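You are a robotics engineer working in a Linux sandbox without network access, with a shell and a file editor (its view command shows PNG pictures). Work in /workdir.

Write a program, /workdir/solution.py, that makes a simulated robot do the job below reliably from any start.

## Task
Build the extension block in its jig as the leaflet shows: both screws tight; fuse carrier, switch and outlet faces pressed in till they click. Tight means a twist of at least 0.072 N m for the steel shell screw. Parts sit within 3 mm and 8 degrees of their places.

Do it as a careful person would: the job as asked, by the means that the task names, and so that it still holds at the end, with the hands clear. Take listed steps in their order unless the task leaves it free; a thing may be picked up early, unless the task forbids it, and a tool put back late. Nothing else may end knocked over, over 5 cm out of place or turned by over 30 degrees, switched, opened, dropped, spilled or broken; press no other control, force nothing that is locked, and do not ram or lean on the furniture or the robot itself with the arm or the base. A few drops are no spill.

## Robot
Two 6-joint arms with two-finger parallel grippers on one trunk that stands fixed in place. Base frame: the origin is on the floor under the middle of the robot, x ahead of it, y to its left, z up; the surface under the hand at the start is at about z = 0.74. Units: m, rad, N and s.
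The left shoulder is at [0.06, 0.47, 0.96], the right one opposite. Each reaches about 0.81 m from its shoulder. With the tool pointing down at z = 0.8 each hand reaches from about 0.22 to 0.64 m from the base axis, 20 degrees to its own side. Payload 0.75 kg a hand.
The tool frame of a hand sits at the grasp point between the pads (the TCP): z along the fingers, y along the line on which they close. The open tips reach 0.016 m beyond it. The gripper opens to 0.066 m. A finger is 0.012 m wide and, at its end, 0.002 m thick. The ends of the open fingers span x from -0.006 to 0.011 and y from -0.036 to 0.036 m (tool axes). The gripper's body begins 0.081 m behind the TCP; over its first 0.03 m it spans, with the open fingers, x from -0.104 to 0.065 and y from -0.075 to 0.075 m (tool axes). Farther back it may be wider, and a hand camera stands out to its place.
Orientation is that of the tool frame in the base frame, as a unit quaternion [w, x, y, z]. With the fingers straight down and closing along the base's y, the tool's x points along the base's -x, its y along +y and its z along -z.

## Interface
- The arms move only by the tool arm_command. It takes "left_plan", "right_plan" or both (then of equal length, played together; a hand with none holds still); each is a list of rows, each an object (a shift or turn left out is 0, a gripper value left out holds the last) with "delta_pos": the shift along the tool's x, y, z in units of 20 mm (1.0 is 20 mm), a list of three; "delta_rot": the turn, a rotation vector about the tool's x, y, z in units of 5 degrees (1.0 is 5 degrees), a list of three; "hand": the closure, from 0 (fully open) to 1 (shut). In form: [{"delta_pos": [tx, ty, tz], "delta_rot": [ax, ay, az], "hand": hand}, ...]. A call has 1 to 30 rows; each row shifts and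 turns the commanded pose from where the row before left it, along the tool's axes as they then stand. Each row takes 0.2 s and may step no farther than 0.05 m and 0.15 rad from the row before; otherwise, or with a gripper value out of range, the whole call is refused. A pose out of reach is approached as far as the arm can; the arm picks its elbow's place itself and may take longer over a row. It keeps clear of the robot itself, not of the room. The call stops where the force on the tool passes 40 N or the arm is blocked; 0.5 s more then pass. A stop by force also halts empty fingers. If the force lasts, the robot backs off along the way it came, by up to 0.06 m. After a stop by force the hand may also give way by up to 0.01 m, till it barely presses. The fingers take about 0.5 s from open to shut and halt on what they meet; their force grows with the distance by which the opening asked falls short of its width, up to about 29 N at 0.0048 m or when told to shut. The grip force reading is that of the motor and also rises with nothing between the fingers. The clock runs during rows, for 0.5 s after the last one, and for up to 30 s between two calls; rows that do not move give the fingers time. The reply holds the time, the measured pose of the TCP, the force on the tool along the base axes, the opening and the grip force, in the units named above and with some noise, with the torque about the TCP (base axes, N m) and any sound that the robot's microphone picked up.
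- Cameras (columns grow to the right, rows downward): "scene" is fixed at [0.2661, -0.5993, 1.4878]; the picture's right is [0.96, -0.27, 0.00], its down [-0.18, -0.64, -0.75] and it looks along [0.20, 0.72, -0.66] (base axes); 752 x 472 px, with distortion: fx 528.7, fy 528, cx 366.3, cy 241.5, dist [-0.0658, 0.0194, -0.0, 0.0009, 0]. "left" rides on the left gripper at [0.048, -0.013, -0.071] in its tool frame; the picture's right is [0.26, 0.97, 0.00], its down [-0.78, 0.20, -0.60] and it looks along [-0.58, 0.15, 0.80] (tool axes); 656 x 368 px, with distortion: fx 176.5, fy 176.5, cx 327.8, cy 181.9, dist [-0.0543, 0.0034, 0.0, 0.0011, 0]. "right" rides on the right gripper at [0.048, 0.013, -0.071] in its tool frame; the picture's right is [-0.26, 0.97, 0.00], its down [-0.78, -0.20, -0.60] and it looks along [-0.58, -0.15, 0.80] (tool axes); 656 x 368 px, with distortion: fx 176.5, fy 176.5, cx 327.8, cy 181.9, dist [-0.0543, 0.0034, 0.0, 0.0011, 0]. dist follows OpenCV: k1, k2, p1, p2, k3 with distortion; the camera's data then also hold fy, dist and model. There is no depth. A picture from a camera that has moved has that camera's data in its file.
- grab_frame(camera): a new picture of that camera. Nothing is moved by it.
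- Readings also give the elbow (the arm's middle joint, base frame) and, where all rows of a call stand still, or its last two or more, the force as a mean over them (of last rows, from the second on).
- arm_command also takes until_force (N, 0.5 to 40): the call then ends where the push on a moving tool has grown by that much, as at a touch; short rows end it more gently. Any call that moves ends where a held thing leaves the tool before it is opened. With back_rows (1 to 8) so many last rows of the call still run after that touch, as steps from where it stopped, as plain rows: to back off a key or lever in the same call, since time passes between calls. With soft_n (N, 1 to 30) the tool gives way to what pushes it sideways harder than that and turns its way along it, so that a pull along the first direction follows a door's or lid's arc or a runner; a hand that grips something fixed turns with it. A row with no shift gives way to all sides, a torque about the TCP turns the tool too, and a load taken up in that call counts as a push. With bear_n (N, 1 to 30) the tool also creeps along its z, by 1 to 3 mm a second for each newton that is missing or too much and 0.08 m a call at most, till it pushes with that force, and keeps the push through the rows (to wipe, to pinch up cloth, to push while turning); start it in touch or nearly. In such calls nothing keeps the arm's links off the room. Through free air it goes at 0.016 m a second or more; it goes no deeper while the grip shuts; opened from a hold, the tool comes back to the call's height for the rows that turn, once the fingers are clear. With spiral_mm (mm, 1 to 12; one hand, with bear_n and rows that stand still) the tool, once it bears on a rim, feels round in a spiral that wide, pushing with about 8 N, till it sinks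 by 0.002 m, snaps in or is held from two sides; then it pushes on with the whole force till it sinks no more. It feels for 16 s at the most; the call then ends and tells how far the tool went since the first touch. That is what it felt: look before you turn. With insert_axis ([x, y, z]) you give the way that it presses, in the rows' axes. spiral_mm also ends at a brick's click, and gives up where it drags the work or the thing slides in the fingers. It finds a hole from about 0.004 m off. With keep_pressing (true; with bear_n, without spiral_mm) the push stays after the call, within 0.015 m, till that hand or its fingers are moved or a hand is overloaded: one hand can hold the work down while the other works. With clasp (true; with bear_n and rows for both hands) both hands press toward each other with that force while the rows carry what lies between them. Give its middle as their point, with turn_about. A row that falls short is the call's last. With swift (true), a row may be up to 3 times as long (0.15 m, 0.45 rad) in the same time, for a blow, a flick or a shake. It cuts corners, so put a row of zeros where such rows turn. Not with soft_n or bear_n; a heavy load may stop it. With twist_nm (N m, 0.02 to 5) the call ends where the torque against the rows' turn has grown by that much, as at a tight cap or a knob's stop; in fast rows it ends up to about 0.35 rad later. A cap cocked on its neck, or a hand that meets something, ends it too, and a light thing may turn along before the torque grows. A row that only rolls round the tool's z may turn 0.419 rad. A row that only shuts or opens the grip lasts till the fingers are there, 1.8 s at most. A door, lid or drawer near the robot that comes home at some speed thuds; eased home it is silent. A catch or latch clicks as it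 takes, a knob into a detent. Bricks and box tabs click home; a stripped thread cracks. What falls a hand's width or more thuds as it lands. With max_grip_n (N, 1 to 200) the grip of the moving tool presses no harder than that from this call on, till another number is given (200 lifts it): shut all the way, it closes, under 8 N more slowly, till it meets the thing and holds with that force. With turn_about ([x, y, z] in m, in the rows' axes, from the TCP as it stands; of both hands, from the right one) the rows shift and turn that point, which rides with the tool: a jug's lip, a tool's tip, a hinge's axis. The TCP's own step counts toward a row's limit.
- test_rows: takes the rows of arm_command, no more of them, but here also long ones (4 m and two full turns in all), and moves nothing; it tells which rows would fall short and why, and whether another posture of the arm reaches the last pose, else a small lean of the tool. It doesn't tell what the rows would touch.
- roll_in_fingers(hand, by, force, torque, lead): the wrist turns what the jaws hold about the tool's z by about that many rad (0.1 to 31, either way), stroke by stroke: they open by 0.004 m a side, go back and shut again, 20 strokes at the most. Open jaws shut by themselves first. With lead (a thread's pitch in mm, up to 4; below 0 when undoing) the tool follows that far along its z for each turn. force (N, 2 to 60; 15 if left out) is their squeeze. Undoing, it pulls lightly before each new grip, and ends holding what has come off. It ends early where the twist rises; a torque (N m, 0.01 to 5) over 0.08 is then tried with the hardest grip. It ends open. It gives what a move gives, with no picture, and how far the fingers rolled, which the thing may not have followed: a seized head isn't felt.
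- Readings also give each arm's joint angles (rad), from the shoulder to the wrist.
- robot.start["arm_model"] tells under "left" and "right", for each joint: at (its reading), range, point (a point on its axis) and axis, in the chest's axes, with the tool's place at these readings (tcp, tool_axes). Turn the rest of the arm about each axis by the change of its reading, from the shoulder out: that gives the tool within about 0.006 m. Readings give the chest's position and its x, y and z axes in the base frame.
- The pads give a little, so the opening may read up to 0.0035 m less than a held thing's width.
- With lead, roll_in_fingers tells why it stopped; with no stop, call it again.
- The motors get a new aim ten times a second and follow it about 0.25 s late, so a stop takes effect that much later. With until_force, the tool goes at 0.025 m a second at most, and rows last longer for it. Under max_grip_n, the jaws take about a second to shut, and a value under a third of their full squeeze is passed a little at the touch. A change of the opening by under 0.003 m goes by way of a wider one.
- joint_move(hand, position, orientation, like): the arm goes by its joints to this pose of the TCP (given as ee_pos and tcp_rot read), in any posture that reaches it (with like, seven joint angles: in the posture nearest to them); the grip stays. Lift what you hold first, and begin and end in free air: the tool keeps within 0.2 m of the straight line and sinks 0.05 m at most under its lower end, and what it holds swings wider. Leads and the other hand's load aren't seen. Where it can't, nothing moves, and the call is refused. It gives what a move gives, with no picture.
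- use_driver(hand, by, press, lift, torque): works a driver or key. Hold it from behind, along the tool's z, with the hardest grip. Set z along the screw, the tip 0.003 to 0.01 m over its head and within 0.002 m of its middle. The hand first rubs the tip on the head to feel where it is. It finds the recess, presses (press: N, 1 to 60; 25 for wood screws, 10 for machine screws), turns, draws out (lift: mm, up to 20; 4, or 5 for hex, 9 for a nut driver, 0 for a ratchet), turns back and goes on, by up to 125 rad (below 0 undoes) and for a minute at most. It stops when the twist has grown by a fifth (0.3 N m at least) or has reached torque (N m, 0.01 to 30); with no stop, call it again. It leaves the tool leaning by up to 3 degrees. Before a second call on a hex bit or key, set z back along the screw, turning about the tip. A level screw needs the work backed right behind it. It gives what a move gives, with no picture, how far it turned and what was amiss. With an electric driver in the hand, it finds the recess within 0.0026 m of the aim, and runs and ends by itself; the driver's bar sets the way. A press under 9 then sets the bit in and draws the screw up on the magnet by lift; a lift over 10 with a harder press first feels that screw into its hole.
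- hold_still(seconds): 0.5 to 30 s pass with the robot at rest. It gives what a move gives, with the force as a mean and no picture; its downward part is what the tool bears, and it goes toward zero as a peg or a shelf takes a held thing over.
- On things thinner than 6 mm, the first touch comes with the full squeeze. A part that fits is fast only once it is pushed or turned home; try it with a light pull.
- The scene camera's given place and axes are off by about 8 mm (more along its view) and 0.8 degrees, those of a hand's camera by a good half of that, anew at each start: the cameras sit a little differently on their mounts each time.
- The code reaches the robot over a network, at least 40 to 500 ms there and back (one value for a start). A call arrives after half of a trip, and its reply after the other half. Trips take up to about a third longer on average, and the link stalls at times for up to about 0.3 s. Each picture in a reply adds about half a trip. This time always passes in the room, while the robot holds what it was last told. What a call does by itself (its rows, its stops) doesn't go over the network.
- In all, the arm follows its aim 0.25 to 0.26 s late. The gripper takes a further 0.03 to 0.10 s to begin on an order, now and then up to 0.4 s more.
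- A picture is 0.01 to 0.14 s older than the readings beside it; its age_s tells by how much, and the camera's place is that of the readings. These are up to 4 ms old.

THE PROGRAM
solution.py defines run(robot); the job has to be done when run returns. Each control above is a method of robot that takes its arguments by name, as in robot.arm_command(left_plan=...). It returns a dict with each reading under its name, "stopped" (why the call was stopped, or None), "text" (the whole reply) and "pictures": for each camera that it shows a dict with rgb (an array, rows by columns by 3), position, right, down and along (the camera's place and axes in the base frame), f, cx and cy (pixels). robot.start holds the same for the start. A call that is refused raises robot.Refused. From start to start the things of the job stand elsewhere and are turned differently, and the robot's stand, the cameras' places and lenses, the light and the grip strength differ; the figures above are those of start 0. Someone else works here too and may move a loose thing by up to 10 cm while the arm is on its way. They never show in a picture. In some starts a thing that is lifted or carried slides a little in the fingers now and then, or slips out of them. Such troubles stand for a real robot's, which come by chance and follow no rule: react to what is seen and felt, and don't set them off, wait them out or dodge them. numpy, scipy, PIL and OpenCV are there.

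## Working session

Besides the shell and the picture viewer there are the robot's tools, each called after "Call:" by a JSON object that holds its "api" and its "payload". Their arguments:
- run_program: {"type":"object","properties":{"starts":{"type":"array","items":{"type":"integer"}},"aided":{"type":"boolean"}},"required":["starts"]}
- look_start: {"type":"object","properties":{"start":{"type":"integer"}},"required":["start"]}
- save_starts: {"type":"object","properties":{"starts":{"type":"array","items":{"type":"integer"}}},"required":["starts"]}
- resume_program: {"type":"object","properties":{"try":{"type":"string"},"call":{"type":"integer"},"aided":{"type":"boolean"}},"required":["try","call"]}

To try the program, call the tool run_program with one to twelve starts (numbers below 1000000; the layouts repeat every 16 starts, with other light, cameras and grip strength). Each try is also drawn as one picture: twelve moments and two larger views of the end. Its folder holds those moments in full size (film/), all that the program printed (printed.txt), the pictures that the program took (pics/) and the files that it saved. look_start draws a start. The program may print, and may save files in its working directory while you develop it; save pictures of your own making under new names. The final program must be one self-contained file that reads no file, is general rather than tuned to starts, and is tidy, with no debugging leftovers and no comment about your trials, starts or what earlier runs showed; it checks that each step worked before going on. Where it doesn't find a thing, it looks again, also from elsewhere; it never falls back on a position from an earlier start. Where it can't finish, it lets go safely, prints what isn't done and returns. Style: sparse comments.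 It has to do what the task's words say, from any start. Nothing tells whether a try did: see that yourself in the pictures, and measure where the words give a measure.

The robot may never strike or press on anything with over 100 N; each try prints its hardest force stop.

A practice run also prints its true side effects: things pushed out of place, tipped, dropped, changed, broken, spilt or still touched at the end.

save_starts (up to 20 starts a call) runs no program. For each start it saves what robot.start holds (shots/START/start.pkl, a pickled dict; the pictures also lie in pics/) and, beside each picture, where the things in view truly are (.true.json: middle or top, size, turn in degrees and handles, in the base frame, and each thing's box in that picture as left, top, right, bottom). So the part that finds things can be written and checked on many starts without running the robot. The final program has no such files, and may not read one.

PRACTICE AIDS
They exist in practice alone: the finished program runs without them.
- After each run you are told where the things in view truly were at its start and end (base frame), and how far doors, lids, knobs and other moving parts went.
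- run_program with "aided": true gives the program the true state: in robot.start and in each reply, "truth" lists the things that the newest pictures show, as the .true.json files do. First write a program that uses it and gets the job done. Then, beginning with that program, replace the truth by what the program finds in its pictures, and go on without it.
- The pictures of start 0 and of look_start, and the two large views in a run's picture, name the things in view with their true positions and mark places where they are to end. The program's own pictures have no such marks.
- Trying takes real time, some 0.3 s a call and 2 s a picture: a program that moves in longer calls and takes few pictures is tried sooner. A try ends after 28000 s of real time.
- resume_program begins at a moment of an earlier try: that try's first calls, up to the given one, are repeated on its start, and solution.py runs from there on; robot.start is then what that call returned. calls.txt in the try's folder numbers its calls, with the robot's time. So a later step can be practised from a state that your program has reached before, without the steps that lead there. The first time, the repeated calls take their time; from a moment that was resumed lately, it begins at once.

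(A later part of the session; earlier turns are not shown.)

```bash
cd /workdir; cat src/30_room.py src/50_survey.py
```

```text
# ---------------------------------------------------------------- what the arms must keep clear of

def finger_points():
    points = []
    for back in (0, 3, 7, 12, 18, 26, 36, 48, 62, 78):
        slope = min(back, 72)
        points += list(fill((-1.3 - .36 * slope, 8.3 + .26 * slope), (.1 * slope, min(2.4 + .44 * slope, 26)),
                            (16 - back, 16 - back), 5 + back / 4))
    return np.array(points)


FINGER_POINTS = finger_points()
HAND_POINTS = np.vstack([fill((-26, 26), (-62, 62), (-100, -84), 18), fill((30, 60), (-22, 22), (-100, -76), 16),
                         fill((-104, -62), (-19, 19), (-125, -96), 14), fill((-60, 28), (-26, 26), (-150, -105), 24)])


@functools.lru_cache(200)
def hand_points(width):
    return np.vstack([on_finger(FINGER_POINTS, sign, width) for sign in (-1, 1)] + [HAND_POINTS]) * MM


def block(frame, x, y, z, radius=0, name=''):
    """A box given by its ranges in the frame (mm), grown by the radius."""
    low, high = np.array([x, y, z], float).T
    return Record(T=frame @ pose(p=(low + high) / 2 * MM), half=(high - low) / 2 * MM, radius=radius * MM, name=name)


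def around(frame, points, name=''):
    return block(frame, *zip(points.min(0), points.max(0)), name=name)


def driver(frame, x, y):
    return [block(frame, (x, x), (y, y), (122, 196), 17, 'driver'), block(frame, (x, x), (y, y), (58, 120), 4, 'driver'),
            around(frame, box(x, y, 30, 30, 0, 58), 'driver')]


STAND = block(np.eye(4), (-300, 175), (-700, 700), (0, 860), name='stand')
TALL = ('bench', 'leaflet', 'driver', 'stand')


class Obstacles:
    def __init__(self, blocks):
        self.blocks, self.nearby = blocks, {}
        self.R = np.hstack([b.T[:3, :3] for b in blocks]).astype(np.float32)
        self.origin = np.hstack([b.T[:3, 3] @ b.T[:3, :3] for b in blocks]).astype(np.float32)
        self.half = np.hstack([b.half for b in blocks]).astype(np.float32)
        self.radius = np.array([b.radius for b in blocks], np.float32)

    def near(self, point, reach):
        key = tuple((point / .04).round())
        if key not in self.nearby:
            close = self.distances(np.array([key]) * .04)[0] < reach
            self.nearby[key] = Obstacles([b for b, keep in zip(self.blocks, close) if keep or b.name in TALL])
        return self.nearby[key]

    def distances(self, points):
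        """From each point to each block; below zero inside."""
        d = (np.abs(points.astype(np.float32) @ self.R - self.origin) - self.half).reshape(len(points), -1, 3)
        outside = np.maximum(d, 0)
        inside = np.minimum(np.maximum(np.maximum(d[..., 0], d[..., 1]), d[..., 2]), 0)
        return np.sqrt(np.einsum('nbk,nbk->nb', outside, outside)) + inside - self.radius

    def arm_clearance(self, side, q, points):
        T, elbow, wrist, _ = chain(side, q)
        links = np.vstack([np.linspace(elbow, wrist, 13), np.linspace(wrist, wrist + .06 * T[:3, 2], 4)])
        return min(self.distances(apply(T, points)).min(), self.distances(links).min() - .033)

    def hide(self, eye, points):
        """Whether a block stands between the eye and each point."""
        steps = np.linspace(.12, .9, 14)[:, None, None]
        between = (points + (eye - points) * steps).reshape(-1, 3)
        return (self.distances(between).min(1) < 0).reshape(len(steps), -1).any(0)


# ---------------------------------------------------------------- finding the board, calibrating, looking around

USUAL_JIG = at(550, 20, 752, -90 * DEG)
AREA = ((-320, 320), (-285, 190))
DOUBT = np.r_[np.tile([.025] * 3 + [.06] * 3 + [.0006] * 3 + [.004] * 3, 2), .1, .1, .002, .1]


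def find_mat(view):
    """The jig's pose from one picture, without more than a rough idea of where it stands."""
    cell = 8
    xs, ys = np.arange(-520, 521, cell), np.arange(-380, 301, cell)
    ground = np.stack([*np.meshgrid(xs, ys), np.zeros((len(ys), len(xs)))], -1) * MM
    fits = []
    for yaw in np.arange(-12, 13, 4) * DEG:
        frame = USUAL_JIG @ at(yaw=yaw)
        points = apply(frame, ground)
        green = np.where(sample(view.channel('green'), view.project(points)) > .06, 1., -1.) * view.sees(points)
        inner, outer = (cv2.boxFilter(green, -1, ((MAT[2] + rim) // cell | 1, (MAT[3] + rim) // cell | 1), normalize=False)
                        for rim in (0, 80))
        score = (3 * inner - 2 * outer) - 1e3 * (norm(ground - [0, MAT[1] * MM, 0]) > .2)
        row, column = np.unravel_index(score.argmax(), score.shape)
        fits.append((score.max(), frame @ at(xs[column], ys[row] - MAT[1])))
    results = []
    for _, T in sorted(fits, key=lambda f: -f[0])[:3]:
        results.append(fit([MAT_SHAPE], T, [view], (25, 25, 15, 4, 4, 4), (24, 18, 12, 8, 5, 3)))
    return max(results, key=lambda r: r.score)


class Survey:
    """Keeps the arms calibrated against the board and plans where to look from."""

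    def __init__(self, robot):
        self.arms = {side: Arm(robot, side) for side in SHOULDER}
        self.jig = self.home = USUAL_JIG
        self.views, self.solution = [], np.zeros(len(DOUBT))

    def furniture(self, sunk=0):
        home, jig = self.home, self.jig
        leaflet = home @ pose(rot(-X * 30 * DEG), np.array([0, 128, -BOARD_THICKNESS]) * MM)
        return ([STAND, block(home, (-900, 900), (-300, 500), (-100, -BOARD_THICKNESS - sunk), name='bench'),
                 block(leaflet, (-245, 245), (0, 30), (0, 300), name='leaflet'),
                 block(leaflet, (250, 830), (-10, 30), (0, 300), name='leaflet'),
                 block(leaflet, (-800, -320), (-20, 30), (0, 300), name='leaflet'),
                 block(home, (312, 850), (-170, 80), (-12, 0), name='neighbour'),
                 block(home, (350, 850), (-170, 80), (0, 40), name='neighbour'),
                 block(home, (-770, -330), (-150, 50), (-12, 0), name='neighbour'),
                 block(home, (-770, -348), (-150, 50), (0, 42), name='neighbour'),
                 around(jig, box(*BOARD, -20, -sunk), 'board')]
                + driver(home, 334, 24) + driver(jig, 237, -107)
                + [around(jig, solid, 'fixture') for solid in STOPS + FIXTURES[:2]])

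    def obstacles(self):
        return Obstacles(self.furniture() + [block(self.jig, (-300, 330), (-280, 130), (0, 35))])

    def go(self, arm, goal, opening=None, margin=.02):
        for other in self.arms.values():
            if other is not arm and norm(other.T[:3, 3] - PARKED[other.side][:3, 3]) > .05:
                self.travel(other, inverse(other.side, PARKED[other.side]), None, margin)
        self.travel(arm, goal, opening, margin)

    def travel(self, arm, goal, opening, margin):
        arm.correct(arm.usual_offset)
        obstacles = self.obstacles()
        way = arm.route(goal, obstacles, margin)
        if way is None:
            raise Trouble('no free way')
        arm.lag = np.zeros(6)
        if arm.play(arm.paced(way, obstacles), opening):
            raise Trouble('the arm was stopped on its way')

    def adopt(self, x):
        """x: joint offsets, camera mounts and the jig's pose, each in units of its doubt."""
        self.solution, x = x, x * DOUBT
        for arm, own in zip(self.arms.values(), x[:24].reshape(2, 12)):
            arm.usual_offset, arm.mount = own[:6], nudged(arm.seen_mount, own[6:], .016 * Z)
            arm.correct(arm.usual_offset)
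        self.jig = self.home = nudged(USUAL_JIG, np.r_[x[24:27], 0, 0, x[27]])
        for view in self.views:
            view.arm.locate(view)

    def slopes(self):
        """How the jig moves, as each view has it, with the calibration's unknowns."""
        x, jig, cameras, columns = self.solution, self.jig, [view.T for view in self.views], []
        for change in np.eye(len(x)) * .01:
            self.adopt(x + change)
            columns.append([gap(jig, T @ inv(view.T) @ self.jig) * 100 for T, view in zip(cameras, self.views)])
        self.adopt(x)
        return np.transpose(columns, (1, 2, 0))

    def calibrate(self, spans):
        """Brings the mat's and the lower shell's edges into place in all views at once."""
        slopes = self.slopes()
        for span in spans:
            terms = []
            for view, slope in zip(self.views, slopes):
                for shape in [MAT_SHAPE] + [LOWER] * (span < 7):
                    edges = shape.edges(self.jig, view)
                    if len(edges.points) > 5:
                        J, *rest = edge_terms(view, shape, self.jig, edges, span, self.jig[:3, 3])
                        terms.append((J @ slope, *rest))
            self.adopt(self.solution + pull_to_edges(terms, span, np.eye(len(DOUBT)) * 4, self.solution)[0])

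    def start_from(self, view, jig):
        """Makes the calibration agree with the jig as the newest view shows it."""
        seen, weight = inv(view.T) @ jig, certainty((1, 1, 1, .5, .5, .5))
        for _ in range(3):
            slopes = self.slopes()
            info = np.eye(len(DOUBT)) + sum(slope.T @ weight @ slope for slope in slopes)
            pull = slopes[-1].T @ weight @ gap(self.jig, view.T @ seen)
            self.adopt(self.solution + np.linalg.solve(info, pull - self.solution))

    def first_look(self, arm):
        sign = np.sign(SHOULDER[arm.side][1])
        for x, y, z, yaw, pitch in ((.44, .13, 1.05, 0, -25), (.4, .05, 1.08, 0, -35), (.36, .15, 1.08, 180, 0),
                                    (.45, .2, 1.08, -40, -30)):
            goal = inverse(arm.side, pose(downward(sign * yaw * DEG, pitch * DEG), [x, sign * y, z]))
            self.go(arm, goal, OPEN)
            pictures = [arm.picture]
            arm.look()
            arm.find_camera(pictures + [arm.picture])
            view = arm.view()
            found = find_mat(view)
            if found.score > .5:
                self.views.append(view)
                self.start_from(view, found.T)
                return self.calibrate((6, 4, 3))
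        raise Trouble('the work board was not found')

    def sight(self, arm, q, points, obstacles):
        """Pixels per millimetre with which the camera would show each point."""
        view = View(arm.picture, forward(arm.side, q) @ arm.mount)
        view.range = arm.masks[min(arm.masks, key=lambda key: abs(key * MM - arm.opening))]
        offset = view.T[:3, 3] - points
        sharp = view.K[0, 0] * MM / norm(offset) * np.sqrt(np.maximum(unit(offset)[:, 2], 0)) * view.sees(points)
        good = sharp > 0
        if good.any():
            sharp[good] *= ~obstacles.hide(view.T[:3, 3], points[good])
        return sharp

    def viewpoints(self, arm, targets, distances, count, margin):
        """Random free arm positions that have one of the targets in view."""
        obstacles, points, found = self.obstacles(), arm.points(), []
        for _ in range(40 * count):
            R = rot(level(RANDOM.uniform(0, 360) * DEG) * RANDOM.uniform(0, 38) * DEG)
            R = R @ downward(RANDOM.uniform(0, 360) * DEG)
            eye = arm.mount[:3, 3] + unit(Z + X * RANDOM.uniform(-.3, .1)) * RANDOM.uniform(*distances)
            q = inverse(arm.side, pose(R, targets[RANDOM.integers(len(targets))] - R @ eye))
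            if allowed(q) and q[2] > .6 and q[4] > .5 and obstacles.arm_clearance(arm.side, q, points) > margin:
                found.append(q)
                if len(found) == count:
                    break
        return found

    def tour(self, arm, points, count, distances, screens, margin):
        """Goes to the places that show the points best, each from more than one side; yields at each."""
        options = self.viewpoints(arm, points, distances, 20 + 18 * count, margin)
        if not options:
            return
        sights = np.minimum([self.sight(arm, q, points, screens) for q in options], .136 / distances[0]) ** 2
        sides = unit(np.array([(forward(arm.side, q) @ arm.mount)[:3, 3] for q in options]) - points.mean(0))
        best, fresh, chosen = np.zeros((2, len(points))), np.ones(len(options)), []
        for _ in range(min(count, len(options))):
            gain = (np.maximum(sights - best[0], 0) + .6 * (np.clip(sights, best[1], best[0]) - best[1]) + .1 * sights)
            k = np.argmax((gain.sum(1) + 1e-6) * fresh)
            chosen.append(options[k])
            best = np.sort(np.vstack([best, sights[k]]), 0)[:0:-1]
            fresh *= np.minimum(norm(sides - sides[k]) / .6, 1)
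        while chosen:
            q = chosen.pop(int(np.argmin([norm((q - arm.goal) * [3, 3, 2, 1, 1, 1]) for q in chosen])))
            try:
                self.go(arm, q, OPEN, .85 * margin)
            except Trouble:
                continue
            yield

    def tour_half(self, arm):
        xs, ys = (np.arange(low + 20, high, 40) for low, high in AREA)
        points = apply(self.home, np.array([[x, y, 0] for x in xs for y in ys]) * MM)
        mine = norm(points - SHOULDER[arm.side]) < norm(points - SHOULDER[arm.side] * [1, -1, 1]) + .05
        drivers = Obstacles([b for b in self.furniture() if b.name == 'driver'])
        return self.tour(arm, points[mine], 7, (.16, .32), drivers, .04)

    def scan(self):
        """Looks at the whole work area from several sides with both hands, calibrating on the way."""
        for arm in self.arms.values():
            self.first_look(arm)
            for done, _ in enumerate(self.tour_half(arm)):
                self.views.append(arm.look())
                self.calibrate((16, 10, 6) if done < 3 else (8, 4))
        self.calibrate((4, 3, 2, 1.5))
```

```bash
cd /workdir; cat src/55_finding.py
```

```text
# ---------------------------------------------------------------- finding the parts

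# Red over green, blue over green and brightness, as logarithms relative to the mat: their means and spreads.
COLOURS = {
    'mat': ((0, 0, 0), (.045, .035, .45)),
    'bench': ((.26, -.02, .35), (.035, .027, .25)),
    'wood': ((.42, -.27, .1), (.08, .07, .4)),
    'white': ((.23, .02, .72), (.035, .027, .17)),
    'grey': ((.21, .07, -.2), (.04, .035, .33)),
    'black': ((.17, .03, -1.1), (.09, .08, .3)),
    'red': ((1.2, -.05, -.5), (.3, .1, .5)),
    'blue': ((-.25, .45, -.1), (.17, .1, .5)),
    'pink': ((.44, .06, .45), (.06, .04, .35)),
    'brass': ((.33, -.65, -.6), (.1, .17, .5)),
}
SURE = .85


def tints(view):
    logs = cv2.GaussianBlur(np.log(view.rgb + np.float32(8)), (0, 0), .6)
    raw = cv2.transform(logs, np.array([[1, -1, 0], [0, -1, 1], [1 / 3] * 3]))
    few = raw[::3, ::3][view.range[::3, ::3] > 0]
    if view.arm.mat_colour is None:
        view.arm.mat_colour = np.median(few[(few[:, 0] < -.07) & (few[:, 1] < .05)], 0)
    mat = few[(np.abs(few - view.arm.mat_colour) < (.06, .06, .6)).all(1)]
    return raw - (np.median(mat, 0) if len(mat) > 300 else view.arm.mat_colour)


def spots(view, tint):
    """How much each pixel differs from nearly all of a ring around it, as a screw's do."""
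    rows, columns = np.indices(view.range.shape, np.float32)
    drop = sum(k * w for k, w in zip(((columns - view.K[0, 2]) / view.K[0, 0], (rows - view.K[1, 2]) / view.K[1, 1], 1),
                                     -view.T[2, :3]))
    radius = np.clip(view.K[0, 0] * .0105 * drop / (view.T[2, 3] - USUAL_JIG[2, 3]), 3, 40).astype(np.float32)
    scaled = tint / np.float32([.1, .06, .17])
    differences = []
    for angle in np.arange(12) * 30 * DEG:
        other = cv2.remap(scaled, columns + radius * float(np.cos(angle)), rows + radius * float(np.sin(angle)),
                          cv2.INTER_LINEAR, borderMode=cv2.BORDER_REPLICATE)
        differences.append(cv2.transform((other - scaled) ** 2, np.ones((1, 3))))
    third = np.partition(np.dstack(differences), 2)[..., 2]
    return third / (third + .7) / (1 + ((tint[..., 0] - .21) / .14) ** 4 + ((tint[..., 1] - .03) / .1) ** 4)


def chance(view, colours):
    """A picture of how likely each pixel has one of the colours, from 0 to 255."""
    if 'mat' not in view.cache:
        tint = tints(view)
        odds = {name: 1 / (1 + cv2.transform((tint - np.float32(mean)) ** 2, np.array([spread]) ** -2.) / 6) ** 4
                for name, (mean, spread) in COLOURS.items()}
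        total = sum(odds.values()) + 1e-5
        view.cache.update({name: (255 * part / total).astype(np.uint8) for name, part in odds.items()})
    if colours == ['steel'] and 'steel' not in view.cache:
        view.cache['steel'] = (255 * spots(view, tints(view))).astype(np.uint8)
    return sum(view.cache[name] for name in colours)


def masked(view, solids, behind=False):
    """The view with the given convex solids blanked out, or only what lies behind them."""
    view = copy.copy(view)
    view.range = view.range.copy()
    for points in solids:
        offset = points - view.T[:3, 3]
        if (offset @ view.T[:3, 2] > .33 * norm(offset)).any():
            hull, cover = cv2.convexHull(view.project(points).round().astype(np.int32)), np.zeros(view.range.shape, np.uint8)
            cv2.polylines(cv2.fillConvexPoly(cover, hull, 1), [hull], True, 1, 3)
            np.minimum(view.range, np.int16(behind * norm(offset.mean(0)[:2]) / MM), view.range, where=cover > 0)
    return view


def presence(kind, views, points):
    """How well the views agree that each point (an array of rows and columns) has the kind's colour."""
    total, weight = 0, 2.5
    for view in views:
        uv = view.project(points)
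        near = view.sees(points, uv) * .32 / norm(points - view.T[:3, 3]) ** 2
        total = total + near * sample(chance(view, kind.colours), uv, cv2.INTER_LINEAR) / 255
        weight = weight + near
    return total / weight


def peaks(kind, image, cell):
    """Where a map of the kind's colour looks like the kind seen from above."""
    if kind is not UPPER:
        return cv2.GaussianBlur(image, (0, 0), .15 * kind.size / cell)
    best = 0
    for yaw in np.arange(0, 360, 6) * DEG:
        kernel = np.zeros((65, 65))
        for points, sign in (kind.inner, 1), (kind.outer, -1):
            index = (points @ rot(Z * yaw).T / cell).round().astype(int) + 32
            np.add.at(kernel, (index[:, 1], index[:, 0]), sign / len(points))
        best = np.maximum(best, cv2.filter2D(cv2.GaussianBlur(image, (0, 0), .8), -1, kernel))
    return best


def agreement(kind, T, views):
    """How much more of the kind's colour lies within its outline than around it; likewise for its patch."""
    sums = np.zeros((4, 2))
    for view in views:
        ray = unit(apply(T, kind.middle) - view.T[:3, 3])
        u = unit(np.cross(ray, T[:3, np.argmax(kind.high - kind.low)] + 1e-3))
        axes = np.array([u, np.cross(ray, u)])
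        flat = (kind.outer @ T[:3, :3].T) @ axes.T
        grid = np.stack(np.meshgrid(*np.linspace(flat.min(0), flat.max(0), 36).T), -1).reshape(-1, 2)
        points = apply(T, kind.middle) + grid @ axes
        points = points[view.sees(points)]
        if len(points) < 30:
            continue
        origin = apply(inv(T), view.T[:3, 3])
        rays = unit(apply(inv(T), points) - origin)
        depth = kind.shape.cast(origin, rays)[0]
        uv, weight = view.project(points)[None], norm(origin) ** -2
        groups = [(depth < 9, depth == 9, kind.colours)]
        if kind.patch:
            hits = (origin + rays * depth[:, None]) / MM
            on = ((hits > kind.patch[0].min(0)) & (hits < kind.patch[0].max(0))).all(1)
            groups.append((on, ~on & (depth < 9), kind.patch[1]))
        for k, (inside, outside, colours) in enumerate(groups):
            values = sample(chance(view, colours), uv, cv2.INTER_LINEAR)[0] / 255
            sums[2 * k:2 * k + 2] += [[weight * values[where].sum(), weight * where.sum()] for where in (inside, outside)]
    means = sums[:, 0] / (sums[:, 1] + 1e-9)
    return means[0] - means[1], means[2] - means[3]


def inside_board(points):
    """How far each point (jig frame) lies within the board's outline."""
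    return (np.array(BOARD[2:]) / 2 * MM - np.abs(points[..., :2] - np.array(BOARD[:2]) * MM)).min(-1)


def flat_poses(kind):
    if kind is SCREW:
        return [np.eye(3), rot(Y * 81.5 * DEG), rot(Y * np.pi)]
    sides = [rot(X * np.pi / 2), rot(Y * np.pi / 2)] + [rot(-X * np.pi / 2), rot(-Y * np.pi / 2)] * (kind is SLEEVE)
    return [np.eye(3), rot(X * np.pi)] + sides[:{FACE: 0, UPPER: 0, STRIP: 1}.get(kind, 4)]


class Finder(Survey):
    def __init__(self, robot):
        super().__init__(robot)
        self.parts = []

    def resting(self, kind, R, spots):
        """The heights of a part's middle at which it touches the board or the bench."""
        rims = np.vstack([fill(*zip(solid.min(0), solid.max(0)), 14 if kind.size < .1 else 30) for solid in
                          kind.shape.solids]) * MM if kind is not SCREW else kind.shape.corners
        points = (rims - kind.middle) @ np.swapaxes(R, -1, -2) + (spots * [1, 1, 0])[..., None, :]
        ground = self.jig[2, 3] - BOARD_THICKNESS * MM * (inside_board(apply(inv(self.jig), points)) < .0025)
        return (ground - points[..., 2]).max(-1)

    def guesses(self, kind, views, spot, loose):
        """Poses near the spot that fill the space of the kind's colour, found by random climbing."""
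        cell = np.clip(kind.size / 50, .0015, .004)
        reach = .62 * kind.size + .014
        low = np.r_[spot[:2] - reach, self.jig[2, 3] - .013]
        shape = (np.array([2 * reach, 2 * reach, .08 if loose else .058]) / cell).astype(int)
        cells = low + cell * np.moveaxis(np.indices(shape), 0, -1)
        volume = presence(kind, views, cells.reshape(shape[0], -1, 3)).reshape(shape)
        probes = np.vstack([kind.inner, kind.outer])
        weights = np.r_[np.full(len(kind.inner), 1 / len(kind.inner)), np.full(len(kind.outer), -1 / len(kind.outer))]

        def rate(R, p):
            rest = self.resting(kind, R, p)
            p[..., 2] = np.maximum(p[..., 2], rest) if loose else rest
            index = np.clip((probes @ np.swapaxes(R, -1, -2) + (p - low)[..., None, :]) / cell + .5, 0, shape - 1)
            return volume[tuple(np.moveaxis(index.astype(int), -1, 0))] @ weights

        def turns(vectors):
            return Rotation.from_rotvec(vectors.reshape(-1, 3)).as_matrix().reshape(*vectors.shape, 3)

        flats = flat_poses(kind)
        tips = flats + [np.eye(3)] * 2 + flats[1:] * loose
        sector = np.tile(np.arange(4), len(tips))
        tilting = np.repeat(np.arange(len(tips)) >= len(flats), 4)
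        lean = np.c_[tilting, tilting, 0 * tilting][:, None] * min(.45, .025 / kind.size)
        size = (len(sector), 70, 3)
        R = (turns(RANDOM.normal(size=size) * lean)
             @ turns(Z * (sector[:, None, None] + RANDOM.random(size)[..., :1]) * np.pi / 2) @ np.repeat(tips, 4, 0)[:, None])
        p = spot + RANDOM.normal(size=size) * (.003 + .06 * kind.size)
        for scale in np.geomspace(1, .1, 10):
            score = rate(R, p)
            pick = np.arange(len(R)), score.argmax(1)
            R, p, score = R[pick], p[pick], score[pick]
            noise = RANDOM.normal(size=(2, len(R), 24, 3)) * scale * (np.arange(24) > 0)[:, None]
            found = sorted(zip(score, tilting, R, p), key=lambda entry: .03 * entry[1] - entry[0])
            R = turns(noise[0] * (lean * .5 + Z * min(.35, .03 / kind.size))) @ R[:, None]
            p = p[:, None] + noise[1] * (.003 + .03 * kind.size)
        poses = []
        for score, tilted, R, p in found:
            T = pose(R, p - R @ kind.middle)
            if score > max(.7 * found[0][0], .05) and not any(
                    norm(gap(T, other @ twin)[3:]) < .25 and flat != tilted for other, flat in poses for twin in kind.twins):
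                poses.append((T, not tilted))
        return poses[:8]

    def weigh(self, kind, T, flat, views, spread=None):
        """Fits a guess to the edges and rates it."""
        spread = spread or ((3, 3, .6, .3, .3, 8) if flat else (3, 3, 2, 8, 8, 8))
        found = fit([kind.shape], T, views, spread, (3, 2, 1.5), pivot=kind.middle)
        found.colour, patch = agreement(kind, found.T, views)
        found.flat = flat
        found.worth = (found.score + .7 * found.colour + .3 * patch + .04 * flat + .02 * np.round(found.T[2, 2]))
        return found

    def identify(self, kind, views, spot, loose=False):
        points = spot + lattice([kind.size * .4 / MM] * 2 + [0], kind.size * .4 / MM)
        sights = [view.sees(points).mean() ** 2 / norm(view.T[:3, 3] - spot) for view in views]
        views = [views[k] for k in np.argsort(sights)[::-1] if sights[k] > .1][:7]
        fits = [self.weigh(kind, T, flat, views[:4]) for T, flat in self.guesses(kind, views, spot, loose)] if views else []
        return max(fits, key=lambda found: found.worth, default=None)

    def screened(self, kind, views, others):
        """The views without what could be taken for the kind."""
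        solids = [solid for part in others for solid in part.solids() if part.kind is kind or kind in (SLEEVE, SCREW)]
        if kind in (UPPER, SLEEVE, SCREW):
            solids += [apply(self.jig, solid * MM) for solid in (slab(220, 56, 6, 0, 18), box(-100, 0, 10, 10, 0, 27),
                                                                 box(79, 0, 10, 10, 0, 27))]
        tall = [apply(frame, solid * MM) for frame, x, y in ((self.jig, 237, -107), (self.home, 334, 24))
                for solid in (box(x, y, 30, 30, 0, 58), box(x, y, 32, 32, 108, 208))]
        return [masked(masked(view, solids), tall, True) for view in views]

    def detect(self, kind, views, others, count, loose=False, margin=-12):
        """The likeliest parts of a kind in the views, the best first."""
        cell = 2 if kind is SCREW else 4
        xs, ys = (np.arange(low - margin, high + margin, cell) for low, high in AREA)
        ground = apply(self.home, np.stack([*np.meshgrid(xs, ys), np.zeros((len(ys), len(xs)))], -1) * MM)
        ground[..., 2] -= BOARD_THICKNESS * MM * (inside_board(apply(inv(self.jig), ground)) < 0)
        views, found = self.screened(kind, views, others), []
        heights = {SCREW: (.004, .017), UPPER: (.011, .022)}.get(kind, (.012,)) + (.025, .034) * loose
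        layers = [peaks(kind, presence(kind, views, ground + Z * h), cell * MM) for h in heights]
        score, layer = np.max(layers, 0), np.argmax(layers, 0)
        walls = Obstacles([b for b in self.furniture() if b.name in ('leaflet', 'neighbour')])
        for _ in range(count + 10):
            peak = np.unravel_index(score.argmax(), score.shape)
            spot = ground[peak] + Z * heights[layer[peak]]
            if score[peak] < .05 or sum(f.worth > .95 for f in found) >= count or len(found) > count + 3:
                break
            score[norm(ground - ground[peak]) < .008 + .25 * kind.size] = 0
            best = self.identify(kind, views, spot, loose) if walls.distances(spot[None]).min() > 0 else None
            if best:
                found.append(best)
                views = [masked(view, Part(kind, best.T).solids()) for view in views] if best.worth > .75 else views
                score[norm((ground - apply(best.T, kind.middle))[..., :2]) < .5 * kind.size * (best.worth > .75)] = 0
        return sorted(found, key=lambda f: -f.worth)

    def shell(self):
        return CLOSED if any(part.kind is UPPER and part.seat is not None for part in self.parts) else LOWER

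    def look(self, arm, exact=False, again=False):
        """A close picture, in which the board, or the shell alone, tells where the hand truly is."""
        view = arm.look()
        if arm.part:
            arm.part.T = view.tool @ inv(arm.part.grip)
        clear = [masked(view, [solid for part in self.parts if part.kind is not UPPER or part.seat is None
                               for solid in part.solids()])]
        shell, pivot, T = self.shell(), apply(inv(self.jig), apply(view.tool, .02 * Z)), self.jig
        exact = exact and len(shell.edges(T, clear[0]).points) > 150
        if not (exact and again):
            T = fit([MAT_SHAPE], T, clear, (2, 2, 1.2, .25, .25, .25), (8, 5), pivot=pivot).T
            found = fit([MAT_SHAPE, shell], T, clear, (1.5, 1.5, 1, .2, .2, .2), (4, 3, 2), pivot=pivot)
            T = found.T
        if exact:
            shifts = lattice((2, 2, 1) if again else (6, 6, 2), 1)
            T = shifted(T, shifts[(edge_match(shell, T, clear, shifts, 1., 200) - (norm(shifts) / .04) ** 2).argmax()])
            found = fit([shell], T, clear, (2, 2, 2, .6, .6, .6), (3, 2, 1.5, 1.5, 1.2), pivot=pivot)
            T = found.T
        arm.correct(wrap(inverse(arm.side, self.jig @ inv(T) @ view.tool) - view.read_q))
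        before = view.tool  #D
        arm.locate(view)
        note('   look', found.score, int(found.count), (gap(before, view.tool) * 1e3).round(1))  #D
        picture(view, [(MAT_SHAPE, self.jig), (shell, self.jig)], 'look')  #D
        return view

    def inspect(self, spot, reach, count, distances):
        """Pictures of a spot's surroundings from several sides."""
        arm = min(self.arms.values(), key=lambda arm: norm(spot - SHOULDER[arm.side]))
        points = np.r_[spot[:2], self.jig[2, 3] + .008] + lattice((reach, reach, 0), reach / 2)
        screens = Obstacles([b for b in self.obstacles().blocks if b.name in ('driver', 'shell', 'neighbour')])
        return [self.look(arm) for _ in self.tour(arm, points, count, distances, screens, .03)]

    def find(self, part, views=(), spots=None):
        """Looks for a part until close pictures confirm it: where it was, then around there, then everywhere."""
        kind, views, loose = part.kind, list(views), not views
        others = [other for other in self.parts if other is not part]
        spots, tried, best = [part.centre] if spots is None else list(spots), [], None
        for scope in 'near', 'wide', 'wide', None:
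            for spot in spots:
                close = self.inspect(spot, 400 * kind.size + 8, 3, (.12 + .3 * kind.size, .17 + .3 * kind.size))
                found = self.identify(kind, self.screened(kind, close, others), spot, loose)
                note('  find', kind.name, scope, found and (found.worth, found.score, found.colour), found and DEV.robot.err(kind, found.T))  #D
                [picture(view, [(kind.shape, found.T)], 'find') for view in close if found]  #D
                if found and found.worth > SURE:
                    return part.place(found.T)
                best = found if found and (best is None or found.worth > best.worth) else best
                views, tried = views + close, tried + [spot]
            if scope == 'near':
                views += self.inspect(part.centre, 120, 3, (.17, .28))
            elif scope:
                views = [self.look(arm) for arm in self.arms.values() for _ in self.tour_half(arm)]
            spots = [apply(found.T, kind.middle) for found in self.detect(kind, views, others, 1, loose, 0)] if scope else []
            spots = [spot for spot in spots if scope == 'wide' or all(norm(spot - old) > .008 for old in tried)][:2]
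        if best is None or best.worth < .6:
            raise Trouble(f'the {kind.name} was not found')
        part.place(best.T)

    def take_stock(self):
        doubts = []
        for kind in FACE, FUSE, SWITCH, STRIP, UPPER, SLEEVE, SCREW:
            count = len(kind.seats)
            found = self.detect(kind, self.views, self.parts, count)
            spare = [apply(f.T, kind.middle) for f in found[count:count + 2]]
            for k in range(count):
                part = Part(kind, found[k].T if k < len(found) else self.jig @ at(0, -110))
                self.parts.append(part)
                note('stock', kind.name, k < len(found) and (round(found[k].worth, 2), found[k].flat), DEV.robot.err(kind, part.T))  #D
                if k >= len(found) or found[k].worth < 1 or part.T[2, 2] < .7:
                    doubts.append((part, [part.centre] + spare))
        for view in self.views:
            view.cache.clear()
        for part, spots in doubts:
            self.find(part, self.views, spots)
        self.views = []
```

```bash
cd /workdir; cat src/60_handling.py src/70_board.py src/80_assembly.py
```

```text
# ---------------------------------------------------------------- picking up and setting down

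SHELL_BLOCKS = (walls(0, 214, 50, 3, 0, RIM) + [box(0, 0, 214, 50, 0, 7)] + [box(x, 0, 10, 10, 0, 27) for x in SCREW_X]
                + [box(a * 94, b * 23.3, 8, 2.4, 0, 20) for a in (-1, 1) for b in (-1, 1)])
WORKING_X = .415
HANDLES = {'right': [((187, -33), 28)], 'left': [((-245, 0), 16), ((-245, 40), 16), ((-165, 0), 16)]}


class Handling(Finder):
    def obstacles(self, without=None, sunk=0):
        if not self.parts:
            return super().obstacles()
        return Obstacles(self.furniture(sunk) + [around(self.jig, solid, 'shell') for solid in SHELL_BLOCKS]
                         + [part.block() for part in self.parts if part is not without and part.grip is None])

    def working_pose(self):
        return self.home @ at(y=min(WORKING_X - self.home[0, 3], 0) / MM)

    def handle_zone(self, side):
        point, width = HANDLES[side][0]
        return around(self.jig, box(*point, 20, width + 36, 0, 30))

    def crowding(self, arm, T, width, obstacles, gaps=(.012, .007)):
        """The cost of having the fingers around a thing at this tool pose, and the opening for it."""
        near, best = obstacles.near(T[:3, 3], .17), (np.inf, OPEN)
        shut = near.arm_clearance(arm.side, inverse(arm.side, T), hand_points(width))
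        for k, opening in enumerate(np.minimum(width + np.array(gaps), OPEN)):
            if shut > .001 and best[0] > .4 * k:
                clearances = near.distances(apply(T, hand_points(opening))).min(1)
                above = near.distances(apply(shifted(T, .015 * Z), hand_points(opening))).min()
                room, body = min(shut, clearances.min(), above), clearances[-len(HAND_POINTS):].min()
                cost = .4 * k + (max(.005 - room, 0) / .0025) ** 2 + (max(.015 - body, 0) / .008) ** 2
                best = min(best, (cost if room > .001 else np.inf, opening))
        return best

    def put_costs(self, arm, kind, places, G, seating):
        """The cost of the arm's posture at each place; a part that seeks its seat leans outward."""
        tools = places @ G
        if not seating:
            return awkwardness(arm.side, tools)
        out = unit((tools[:, :3, 3] - SHOULDER[arm.side]) * [1, 1, 0])
        aslant = np.abs(np.cross(out, tools[:, :3, 1])[:, 2])
        tools[:, :3, 3] += out * norm(kind.lean) * HAND
        return 2 * (awkwardness(arm.side, tools) + aslant * (kind is SCREW))

    def plan(self, part, goals, seating=False, arms=None):
        """The best arm and grip to take the part to one of the goals, each a cost and a pose in the jig's frame."""
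        kind, best = part.kind, Record(cost=np.inf, part=part)
        if not goals:
            return best
        here, there = self.obstacles(part, 3), self.obstacles(part, 0 if seating else 3)
        extra, places = np.array([cost for cost, _ in goals]), self.jig @ np.array([T for _, T in goals])
        places[:, 2, 3] += (kind.catch + .003) * (seating and kind in (SCREW, FACE))
        if part.grip is None:
            grips = [grip for grip in kind.grips if grip.seating or not seating]
            tools = part.T @ np.array([grip.T for grip in grips])
            options = [(cost + grip.cost, arm, grip) for arm in self.arms.values()
                       for cost, grip in zip(awkwardness(arm.side, tools), grips) if cost < np.inf]
        else:
            options = [(0, arm, Record(T=part.grip, width=arm.opening)) for arm in self.arms.values() if arm.part is part]
        checks = 0
        for cost, arm, grip in sorted(options, key=lambda option: option[0]):
            if cost + extra.min() > best.cost - .05 or checks > 2500:
                break
            puts = extra + self.put_costs(arm, kind, places, grip.T, seating)
            if cost + puts.min() >= best.cost - .05:
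                continue
            crowded, opening = self.crowding(arm, part.T @ grip.T, grip.width, here) if part.grip is None else (0, OPEN)
            for k in np.argsort(puts)[:12]:
                checks += 1
                total = cost + crowded + puts[k]
                if total >= best.cost - .05:
                    break
                total += self.crowding(arm, places[k] @ grip.T, grip.width, there, (.007,))[0] * (1 + seating)
                if total < best.cost:
                    best = Record(cost=total, part=part, arm=arm, G=grip.T, width=grip.width, opening=opening,
                                  pick_cost=cost + crowded, goal=goals[k][1])
        return best

    def plan_seating(self, part, seat):
        return self.plan(part, [(0, seat @ twin) for twin in part.kind.twins], True)

    def plan_rest(self, part, seats):
        """To a free place that is handy for one of the seats; the part ends upright or a quarter turn nearer to it."""
        kind, cell, low = part.kind, .005, np.array([-.48, -.3, 0])
        grid = low + cell * np.moveaxis(np.indices((192, 80, 1)), 0, -1)[:, :, 0]
        inside = inside_board(grid)
        grid[..., 2] = -BOARD_THICKNESS * MM * (inside < 0)
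        things = Obstacles([b for b in self.obstacles(part).blocks if b.name not in ('bench', 'board')]
                           + [self.handle_zone(side) for side in HANDLES])
        room = np.array([things.distances(apply(self.jig, row + .005 * Z)).min(1) for row in grid])
        bench = np.minimum(np.abs(grid[..., 0]) - BOARD[2] / 2 * MM - .008,
                           apply(inv(self.home) @ self.jig, grid)[..., 1] - BENCH_FRONT)
        bench = np.minimum(bench, .3 - np.abs(grid[..., 0]))
        room = np.minimum(room, np.where(inside > 0, inside + .012 * (kind is UPPER), bench))
        spots, work = grid[::3, ::3].reshape(-1, 3), self.working_pose()
        later = np.where(spots[:, 2:] < 0, apply(self.jig, spots), apply(work, spots))
        handy = [norm((later - shoulder)[:, :2]) for shoulder in SHOULDER.values()
                 if min(norm(((work @ seat)[:3, 3] - shoulder)[:2]) for seat in seats) < .61]
        fixed = 25 * np.clip(np.min(handy, 0) - .55, 0, .2) + 1. * (spots[:, 2] < 0) + 1.5 * norm(spots - [0, -.11, 0])
        tips = [np.eye(3)] if part.T[2, 2] > -.5 else [R for R in flat_poses(kind) if abs(R[2, 2]) < .5]
        goals, wanted = [], .03 if kind is SCREW else .022
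        for tip, yaw in itertools.product(tips, np.arange(0, 360, 30) * DEG):
            R = rot(Z * yaw) @ tip
            skin = (kind.skin - kind.middle) @ R.T
            index = np.clip((spots[:, None, :2] + skin[:, :2] - low[:2]) / cell + .5, 0, np.array(room.shape) - 1).astype(int)
            free = room[index[..., 0], index[..., 1]].min(1)
            costs = fixed + (np.maximum(wanted - free, 0) / .012) ** 2 + .2 * abs(np.sin(yaw)) + 99 * (free < .006)
            foot = -(kind.shape.corners - kind.middle) @ R[2]
            goals += [(costs[k], pose(R, spots[k] + Z * foot.max() - R @ kind.middle)) for k in np.argsort(costs)[:120:2]
                      if costs[k] < 99]
        return self.plan(part, goals)

    def lower(self, arm, T, **options):
        """Comes down on a tool pose from above, correcting on the way."""
        arm.move(shifted(T, .014 * Z), step=.009, **options)
        arm.trim()
        arm.move(shifted(T, .006 * Z), step=.003, fine=True)
        arm.trim()
        return arm.move(T, step=.002, fine=True)

    def rise(self, arm, height):
        arm.settle()
        T = arm.T
        path = arm.line(shifted(T, .012 * Z), step=.004, fine=True)
        return arm.play(path + list(arm.sweep(path[-1], arm.raised(path[-1], T[2, 3] + height))))

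    def refit(self, part, view):
        kind, T = part.kind, part.T
        views = self.screened(kind, [view], [other for other in self.parts if other is not part])
        flat, shifts = np.abs(T[2, :3]).max() > .995, lattice((11, 11, 0), 1)
        fits = []
        for turn in (0, -10, 10)[:1 if kind is UPPER or kind is SCREW and flat else 3]:
            start = nudged(T, np.r_[0, 0, 0, 0, 0, turn * DEG], part.centre)
            match = edge_match(kind.shape, start, views, shifts, 1.2) - (norm(shifts) / .04) ** 2
            for shift in [shifts[match.argmax()]] + [0 * Z] * (turn == 0):
                fits.append(self.weigh(kind, shifted(start, shift), flat, views, (2, 2, .4, .3, .3, 5) if flat else (2, 2, 1, 3, 3, 4)))
        found = max(fits, key=lambda found: found.worth)
        note('  refit', kind.name, found.worth, found.score, found.colour, (gap(T, found.T) * 1e3).round(1), DEV.robot.err(kind, found.T))  #D
        picture(view, [(kind.shape, found.T)], 'refit')  #D
        if found.worth < (.55 if kind is SCREW else .7):
            raise Lost(f'the {kind.name} is not where it was')
        part.place(found.T)

    def see_held(self, part, arm, view):
        """Corrects the grip by a picture; the part may have slid down or swung in the fingers."""
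        kind, T, axes = part.kind, view.tool @ inv(part.grip), view.tool[:3, :3]
        pivot, down = apply(part.grip, np.array([PAD_X, 0, 11]) * MM), unit(axes[:, 1] * axes[2, 1] - Z)
        shape, fits = Hidden(kind.shape, [(self.shell(), self.jig)]), []
        for slide, swing in [(0, 0), (0, 7), (0, -7), (0, 15), (0, -15)] + [(2.5, 0), (5, 0), (8, 0)] * (kind is not STRIP):
            start = nudged(T, np.r_[down * slide * MM, axes[:, 1] * swing * DEG], apply(T, pivot))
            found = fit([shape], start, [view], (.8, .3, .6, .4, 1.5, .4), (3, 2, 1.5), axes, pivot)
            fits.append((found.score - .03 * (slide + abs(swing) > 0) - .004 * slide - .002 * abs(swing), found.T))
        score, found = max(fits, key=lambda entry: entry[0])
        note('  held', kind.name, np.round([f[0] for f in fits], 2), (gap(inv(view.tool) @ T @ pose(p=pivot), inv(view.tool) @ found @ pose(p=pivot)) * 1e3).round(1), 'tilt', np.arccos(min(found[2, 2], 1)) / DEG, DEV.robot.true(kind, found)['tilt'])  #D
        picture(view, [(kind.shape, found)], 'held')  #D
        part.T, part.grip = found, inv(found) @ view.tool

    def check_hold(self, arm):
        if abs(arm.width - arm.opening + .0012) > .0025:
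            raise Lost(f'the {arm.part.kind.name} is not held as it should be')

    def pick(self, plan):
        if plan.cost == np.inf:
            raise Trouble(f'no way to grip the {plan.part.kind.name}')
        part, arm = plan.part, plan.arm
        note('pick', part.kind.name, arm.side, 'cost', plan.cost, plan.pick_cost, 'tilt', np.arccos(-(part.T @ plan.G)[2, 2]) / DEG, 'q', inverse(arm.side, part.T @ plan.G))  #D
        for _ in range(3):
            T, planned = part.T @ plan.G, part.centre
            self.go(arm, arm.raised(inverse(arm.side, T @ at(z=-28)), T[2, 3] + .035), max(plan.opening, .04), .015)
            arm.reset()
            arm.stay(1)
            self.refit(part, self.look(arm))
            if norm(part.centre - planned) < .005:
                break
        T = part.T @ plan.G
        cost, opening = self.crowding(arm, T, plan.width, self.obstacles(part, 3))
        if cost + awkwardness(arm.side, T) > plan.pick_cost + 1:
            raise Trouble(f'the planned grip does not suit the {part.kind.name}')
        self.lower(arm, T, opening=opening)
        if norm(gap(T, arm.T)[:3]) > .0012:
            arm.trim()
            arm.move(T, step=.001, fine=True)
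        note('  at', (gap(T, arm.T) * 1e3).round(1))  #D
        arm.settle()
        arm.stay(5, opening=0)
        slip = gap(np.eye(4), inv(T) @ arm.T) * [1, 0, 1, 0, 1, 0]
        part.grip, arm.part, arm.opening = plan.G @ nudged(np.eye(4), slip), part, plan.width
        note('  width', arm.width * 1e3, (gap(T, arm.T) * 1e3).round(1))  #D
        self.check_hold(arm)
        self.rise(arm, .03)
        self.check_hold(arm)

    def let_go(self, arm, by=.009):
        part, arm.part = arm.part, None
        part.T, part.grip = arm.T @ inv(part.grip), None
        arm.relax()
        arm.stay(1)
        arm.stay(4, opening=min(arm.opening + by, OPEN))

    def carry(self, arm, goal, height):
        """Takes the held part to a height over a pose in the jig's frame, and looks how it is held there."""
        part = arm.part
        T = shifted(self.jig @ goal @ part.grip, Z * height)
        self.go(arm, arm.raised(inverse(arm.side, T), T[2, 3] + .018), margin=.012)
        arm.reset()
        arm.move(T, step=.005)
        arm.trim()
        self.check_hold(arm)
        self.see_held(part, arm, self.look(arm, True))

    def set_down(self, plan):
        part, arm = plan.part, plan.arm
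        self.carry(arm, plan.goal, .018)
        T = self.jig @ plan.goal
        self.lower(arm, shifted(T @ part.grip, -.0012 * Z))
        note('set down', part.kind.name, plan.goal[:3, 3] * 1e3, (gap(T @ part.grip, arm.T) * 1e3).round(1), DEV.robot.true(part.kind, T)['tilt'])  #D
        self.let_go(arm, .012)
        part.place(shifted(T, gap(T, part.T)[:3] * [1, 1, 0]))
        self.rise(arm, .04)
        note('  ', DEV.robot.err(part.kind, part.T))  #D

    def recover(self, part, trouble):
        """Leaves the hands empty and the part's place known."""
        note('TROUBLE', trouble)  #D
        for arm in self.arms.values():
            if arm.part and abs(arm.width - arm.opening) < .004:
                self.rise(arm, .03)
                plan = self.plan_rest(part, part.kind.seats)
                if plan.cost < np.inf:
                    try:
                        return self.set_down(plan)
                    except Trouble:
                        pass
            if arm.part:
                trouble = Lost()
                self.let_go(arm, .012)
            if arm.T[2, 3] < self.jig[2, 3] + .06:
                self.rise(arm, .04)
        if isinstance(trouble, Lost):
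            self.find(part)

    def shift(self, part, seats):
        plan = self.plan_rest(part, seats)
        self.pick(plan)
        self.set_down(plan)


# ---------------------------------------------------------------- sliding the board

class Board(Handling):
    stuck = False

    def in_the_way(self, points, goal):
        return any(inside_board(apply(inv(T), points)).max() > -.008 for T in [self.jig] + between(self.jig, goal, .02))

    def rides(self, part):
        local = inv(self.jig) @ part.T
        return (apply(local, part.kind.shape.corners)[:, 2].min() > -.003
                and inside_board(apply(local, part.kind.middle)) > (.025 if part.kind is UPPER else .006))

    def plan_handle(self, arm, goal):
        obstacles = Obstacles([b for b in self.obstacles(sunk=3).blocks if b.name != 'fixture'])
        options = [Record(cost=np.inf)]
        for (point, width), yaw, pitch in itertools.product(HANDLES[arm.side], (0, np.pi), np.arange(-40, 41, 5) * DEG):
            R = downward(yaw, pitch)
            G = pose(R, (np.r_[point, 1 + 4.6 * abs(np.sin(pitch))] - R @ [PAD_X, 0, 16]) * MM)
            cost = awkwardness(arm.side, np.array([self.jig, goal]) @ G).sum()
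            if cost < np.inf:
                crowded, opening = self.crowding(arm, self.jig @ G, width * MM, obstacles)
                cost += crowded + self.crowding(arm, goal @ G, width * MM, Obstacles(driver(self.home, 334, 24)))[0]
                options.append(Record(cost=cost, opening=opening, width=width * MM, G=G))
        return min(options, key=lambda option: option.cost)

    def take_handle(self, arm, goal):
        plan = self.plan_handle(arm, goal)
        for _ in range(3 * (plan.cost < np.inf)):
            T = self.jig @ plan.G
            self.travel(arm, arm.raised(inverse(arm.side, T), T[2, 3] + .04), plan.opening, .015)
            self.look(arm)
            self.lower(arm, T)
            arm.stay(5, opening=0)
            arm.opening = plan.width
            note('handle', arm.side, plan.cost, plan.G[:3, 3] * 1e3, arm.width * 1e3, (gap(T, arm.T) * 1e3).round(1))  #D
            if abs(arm.width - plan.width) < .005:
                return
            self.release_handle(arm)
        raise Trouble('the board could not be taken hold of')

    def release_handle(self, arm):
        arm.stay(3, opening=arm.opening + .01)
        self.rise(arm, .04)

    def slide(self, goal):
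        """Both hands take the board by its fixtures and slide it."""
        arms, start = list(self.arms.values()), self.jig
        riders = [part for part in self.parts if self.rides(part)]
        for arm in arms:
            self.travel(arm, inverse(arm.side, PARKED[arm.side]), None, .02)
        for arm in arms:
            self.take_handle(arm, goal)
        holds = [inv(start) @ arm.T for arm in arms]
        forces = np.tile(unit(gap(start, goal)[:3]) * 4, (2, 1))
        for k, jig in enumerate(between(start, goal, .008) + [goal] * 6):
            misses = [gap(arm.T, jig @ hold)[:3] * [1, 1, 0] for arm, hold in zip(arms, holds)]
            if jig is goal and norm(misses).max() < .002:
                break
            for arm, hold, force in zip(arms, holds, forces):
                arm.move(jig @ hold, step=.003, force=force - 1.5 * Z)
            for arm, hold, force in zip(arms, holds, forces):
                force += gap(arm.T, jig @ hold)[:3] * [150, 150, 0]
                force *= min(1, 14 / norm(force))
            note(' slide', *[(gap(arm.T, jig @ hold)[:3] * 1e3).round(1) for arm, hold in zip(arms, holds)], forces.round(1).tolist(), [a.reply[a.side + '_ft_force'] for a in arms], [a.reply['stopped'] for a in arms])  #D
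        ends = [arm.T for arm in arms]
        for arm in arms:
            arm.goal = arm.q
            arm.stay(2)
        for arm in arms:
            self.release_handle(arm)
        self.jig = shifted(goal, np.mean([gap(goal @ hold, end)[:3] for hold, end in zip(holds, ends)], 0) * [1, 1, 0])
        self.find_jig()
        for part in riders:
            part.T = self.jig @ inv(start) @ part.T

    def find_jig(self):
        views = []
        for arm in self.arms.values():
            sign = np.sign(SHOULDER[arm.side][1])
            T = self.jig @ pose(downward(np.pi / 2), np.array([-sign * 100, -70, 150]) * MM)
            self.go(arm, arm.raised(inverse(arm.side, T), 0), OPEN)
            views.append(arm.look())
        T = fit([MAT_SHAPE], self.jig, views, (10, 10, .3, .1, .1, 3), (16, 10, 6, 3)).T
        starts = [T] + [nudged(self.jig, gap(self.jig, find_mat(view).T) * [1, 1, 0, 0, 0, 1]) for view in views]
        found = max((fit([MAT_SHAPE, self.shell()], T, views, (2, 2, .3, .05, .05, 1), (4, 3, 2, 1.5)) for T in starts),
                    key=lambda found: found.score)
        note('jig', found.score, (gap(self.jig, found.T) * 1e3).round(1))  #D
        self.jig = nudged(self.jig, gap(self.jig, found.T) * [1, 1, 0, 0, 0, 1])

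    def bring_near(self):
        """Clears the bench in front of the board and pulls the board to where the hands reach every seat."""
        goal = self.working_pose()
        for _ in range(25):
            blocking = [part for part in self.parts
                        if not self.rides(part) and self.in_the_way(apply(part.T, part.kind.skin), goal)]
            for arm in self.arms.values():
                if not blocking and self.plan_handle(arm, goal).cost > 6:
                    zone = Obstacles([self.handle_zone(arm.side)])
                    blocking = [part for part in self.parts
                                if part.kind is not STRIP and zone.distances(apply(part.T, part.kind.skin)).min() < .012]
            if not blocking:
                return self.slide(goal)
            part = blocking[RANDOM.integers(len(blocking))] if self.stuck else max(blocking, key=lambda part: part.kind.size)
            try:
                self.shift(part, part.kind.seats)
                self.stuck = False
            except Trouble as trouble:
                self.stuck = True
                self.recover(part, trouble)
        raise Trouble('the bench in front of the board could not be cleared')


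# ---------------------------------------------------------------- putting the parts in

LIFT, WRIST = np.eye(6)[1], np.array([0, 0, 0, 1, 1, 1])


class Fitting:
    """A held part at its seat. The wrist steers it and the shoulder lifts it, since the waist only moves in jerks.

    A place is x, y, z and yaw of the part's foot, from the middle of the seat's rim in the jig's axes.
    """

    def __init__(self, arm, home):
        self.arm, self.part, self.kind = arm, arm.part, arm.part.kind
        self.rim = shifted(home, Z * self.kind.depth)
        self.out = np.r_[level(arm.q[0]) @ home[:3, :3], 0]
        self.across = self.out[[1, 0, 2, 3]] * [-1, 1, 0, 0]

    def held(self):
        return self.arm.T @ inv(self.part.grip)

    def place(self):
        return gap(np.eye(4), inv(self.rim) @ self.held())[[0, 1, 2, 5]]

    def height(self):
        return self.place()[2]

    def slopes(self):
        return np.kron(np.eye(2), self.rim[:3, :3].T)[[0, 1, 2, 5]] @ jacobian(self.arm.side, self.arm.q, self.held()[:3, 3])

    def joint_step(self, step):
        return np.insert(np.linalg.solve(self.slopes()[:, [1, 3, 4, 5]], step), [0, 1], 0)

    def steer(self, place):
        """Sets the wrist so that the shoulder alone would take the part to the place."""
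        tolerance = np.array([1, 1, 1, .0009, .0008, np.clip(1e-4 / self.kind.size, .0018, .006) + (self.kind is SCREW)])
        self.arm.relax()
        for _ in range(7):
            step = self.joint_step(place - self.place())
            step *= np.abs(step) > tolerance
            note('    steer', (step[3:] * 1e3).round(1))  #D
            if not step.any():
                break
            self.arm.jog(.9 * step, .75 * np.sign(step))

    def shoulder(self, rise, rows=2):
        self.arm.relax()
        return self.arm.jog(LIFT * rise / self.slopes()[2, 1], -np.sign(rise) * LIFT, rows)

    def land(self):
        """Lowers the part until it rests on something."""
        for _ in range(4):
            goal = min(self.height() - .004, -.003)
            self.shoulder(goal - self.height(), 3)
            if self.height() > goal + .0025:
                break

    def lift(self, height):
        self.shoulder(height - self.height())
        for _ in range(5):
            if self.height() > height - .0007:
                break
            self.arm.jog(LIFT * (height + .0005 - self.height()) / self.slopes()[2, 1], -LIFT)
        self.arm.relax()
        self.arm.stay(1)

    def stroke(self, place, push=.004):
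        """Slides the part to a place on the rim while the shoulder leans on it."""
        step = self.joint_step((place - self.place()) * [1, 1, 0, 1])
        step[5] *= self.kind is not SCREW
        self.arm.relax()
        self.arm.goal = self.arm.goal - LIFT * push / self.slopes()[2, 1]
        return self.arm.jog(step, LIFT + WRIST * np.clip(step / .001, -1, 1), 3)


class Assembly(Board):
    def fetch(self, part, seat):
        """Picks the part up for its seat; one that lies badly for that is first set down handier."""
        plan = self.plan_seating(part, seat)
        for _ in range(3):
            note('plan', part.kind.name, plan.cost)  #D
            if plan.cost < (5 if part.kind is SCREW else 2.5):
                break
            rest = self.plan_rest(part, [seat])
            if rest.cost == np.inf:
                break
            now, part.T = part.T, self.jig @ rest.goal
            after, part.T = self.plan_seating(part, seat), now
            note('  rest', rest.cost, after.cost)  #D
            if plan.cost < after.cost + 1.5 + .3 * rest.cost + 2 * (part.kind is SCREW) and plan.cost < np.inf:
                break
            self.pick(rest)
            self.set_down(rest)
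            plan = self.plan_seating(part, seat)
        self.pick(plan)
        return plan

    def see(self, arm):
        self.check_hold(arm)
        self.see_held(arm.part, arm, self.look(arm, True, True))

    def see_on_rim(self, fitting):
        """The part's height is known while it stands on the rim, so that one picture gives its place."""
        arm, part = fitting.arm, fitting.part
        view = self.look(arm, True, True)
        ray = apply(part.T, part.kind.middle * [1, 1, 2]) - view.T[:3, 3]
        start = shifted(part.T, ray * (fitting.rim[2, 3] - part.T[2, 3]) / ray[2])
        found = fit([Hidden(part.kind.shape, [(self.shell(), self.jig)])], start, [view], (1, .5, .05, .4, 1, .4),
                    (3, 2, 1.5), view.tool[:3, :3])
        note('  on rim', found.score, (gap(part.T, found.T) * 1e3).round(1))  #D
        picture(view, [(part.kind.shape, found.T)], 'rim')  #D
        part.T, part.grip = found.T, inv(found.T) @ view.tool

    def hover(self, fitting):
        """Brings the held part level and close over its seat, and looks."""
        arm, T = fitting.arm, fitting.rim @ fitting.part.grip
        arm.move(shifted(T, .011 * Z), step=.003)
        arm.trim()
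        arm.move(shifted(T, .006 * Z), step=.002, fine=True)
        arm.relax()
        arm.stay(1)
        self.see(arm)
```

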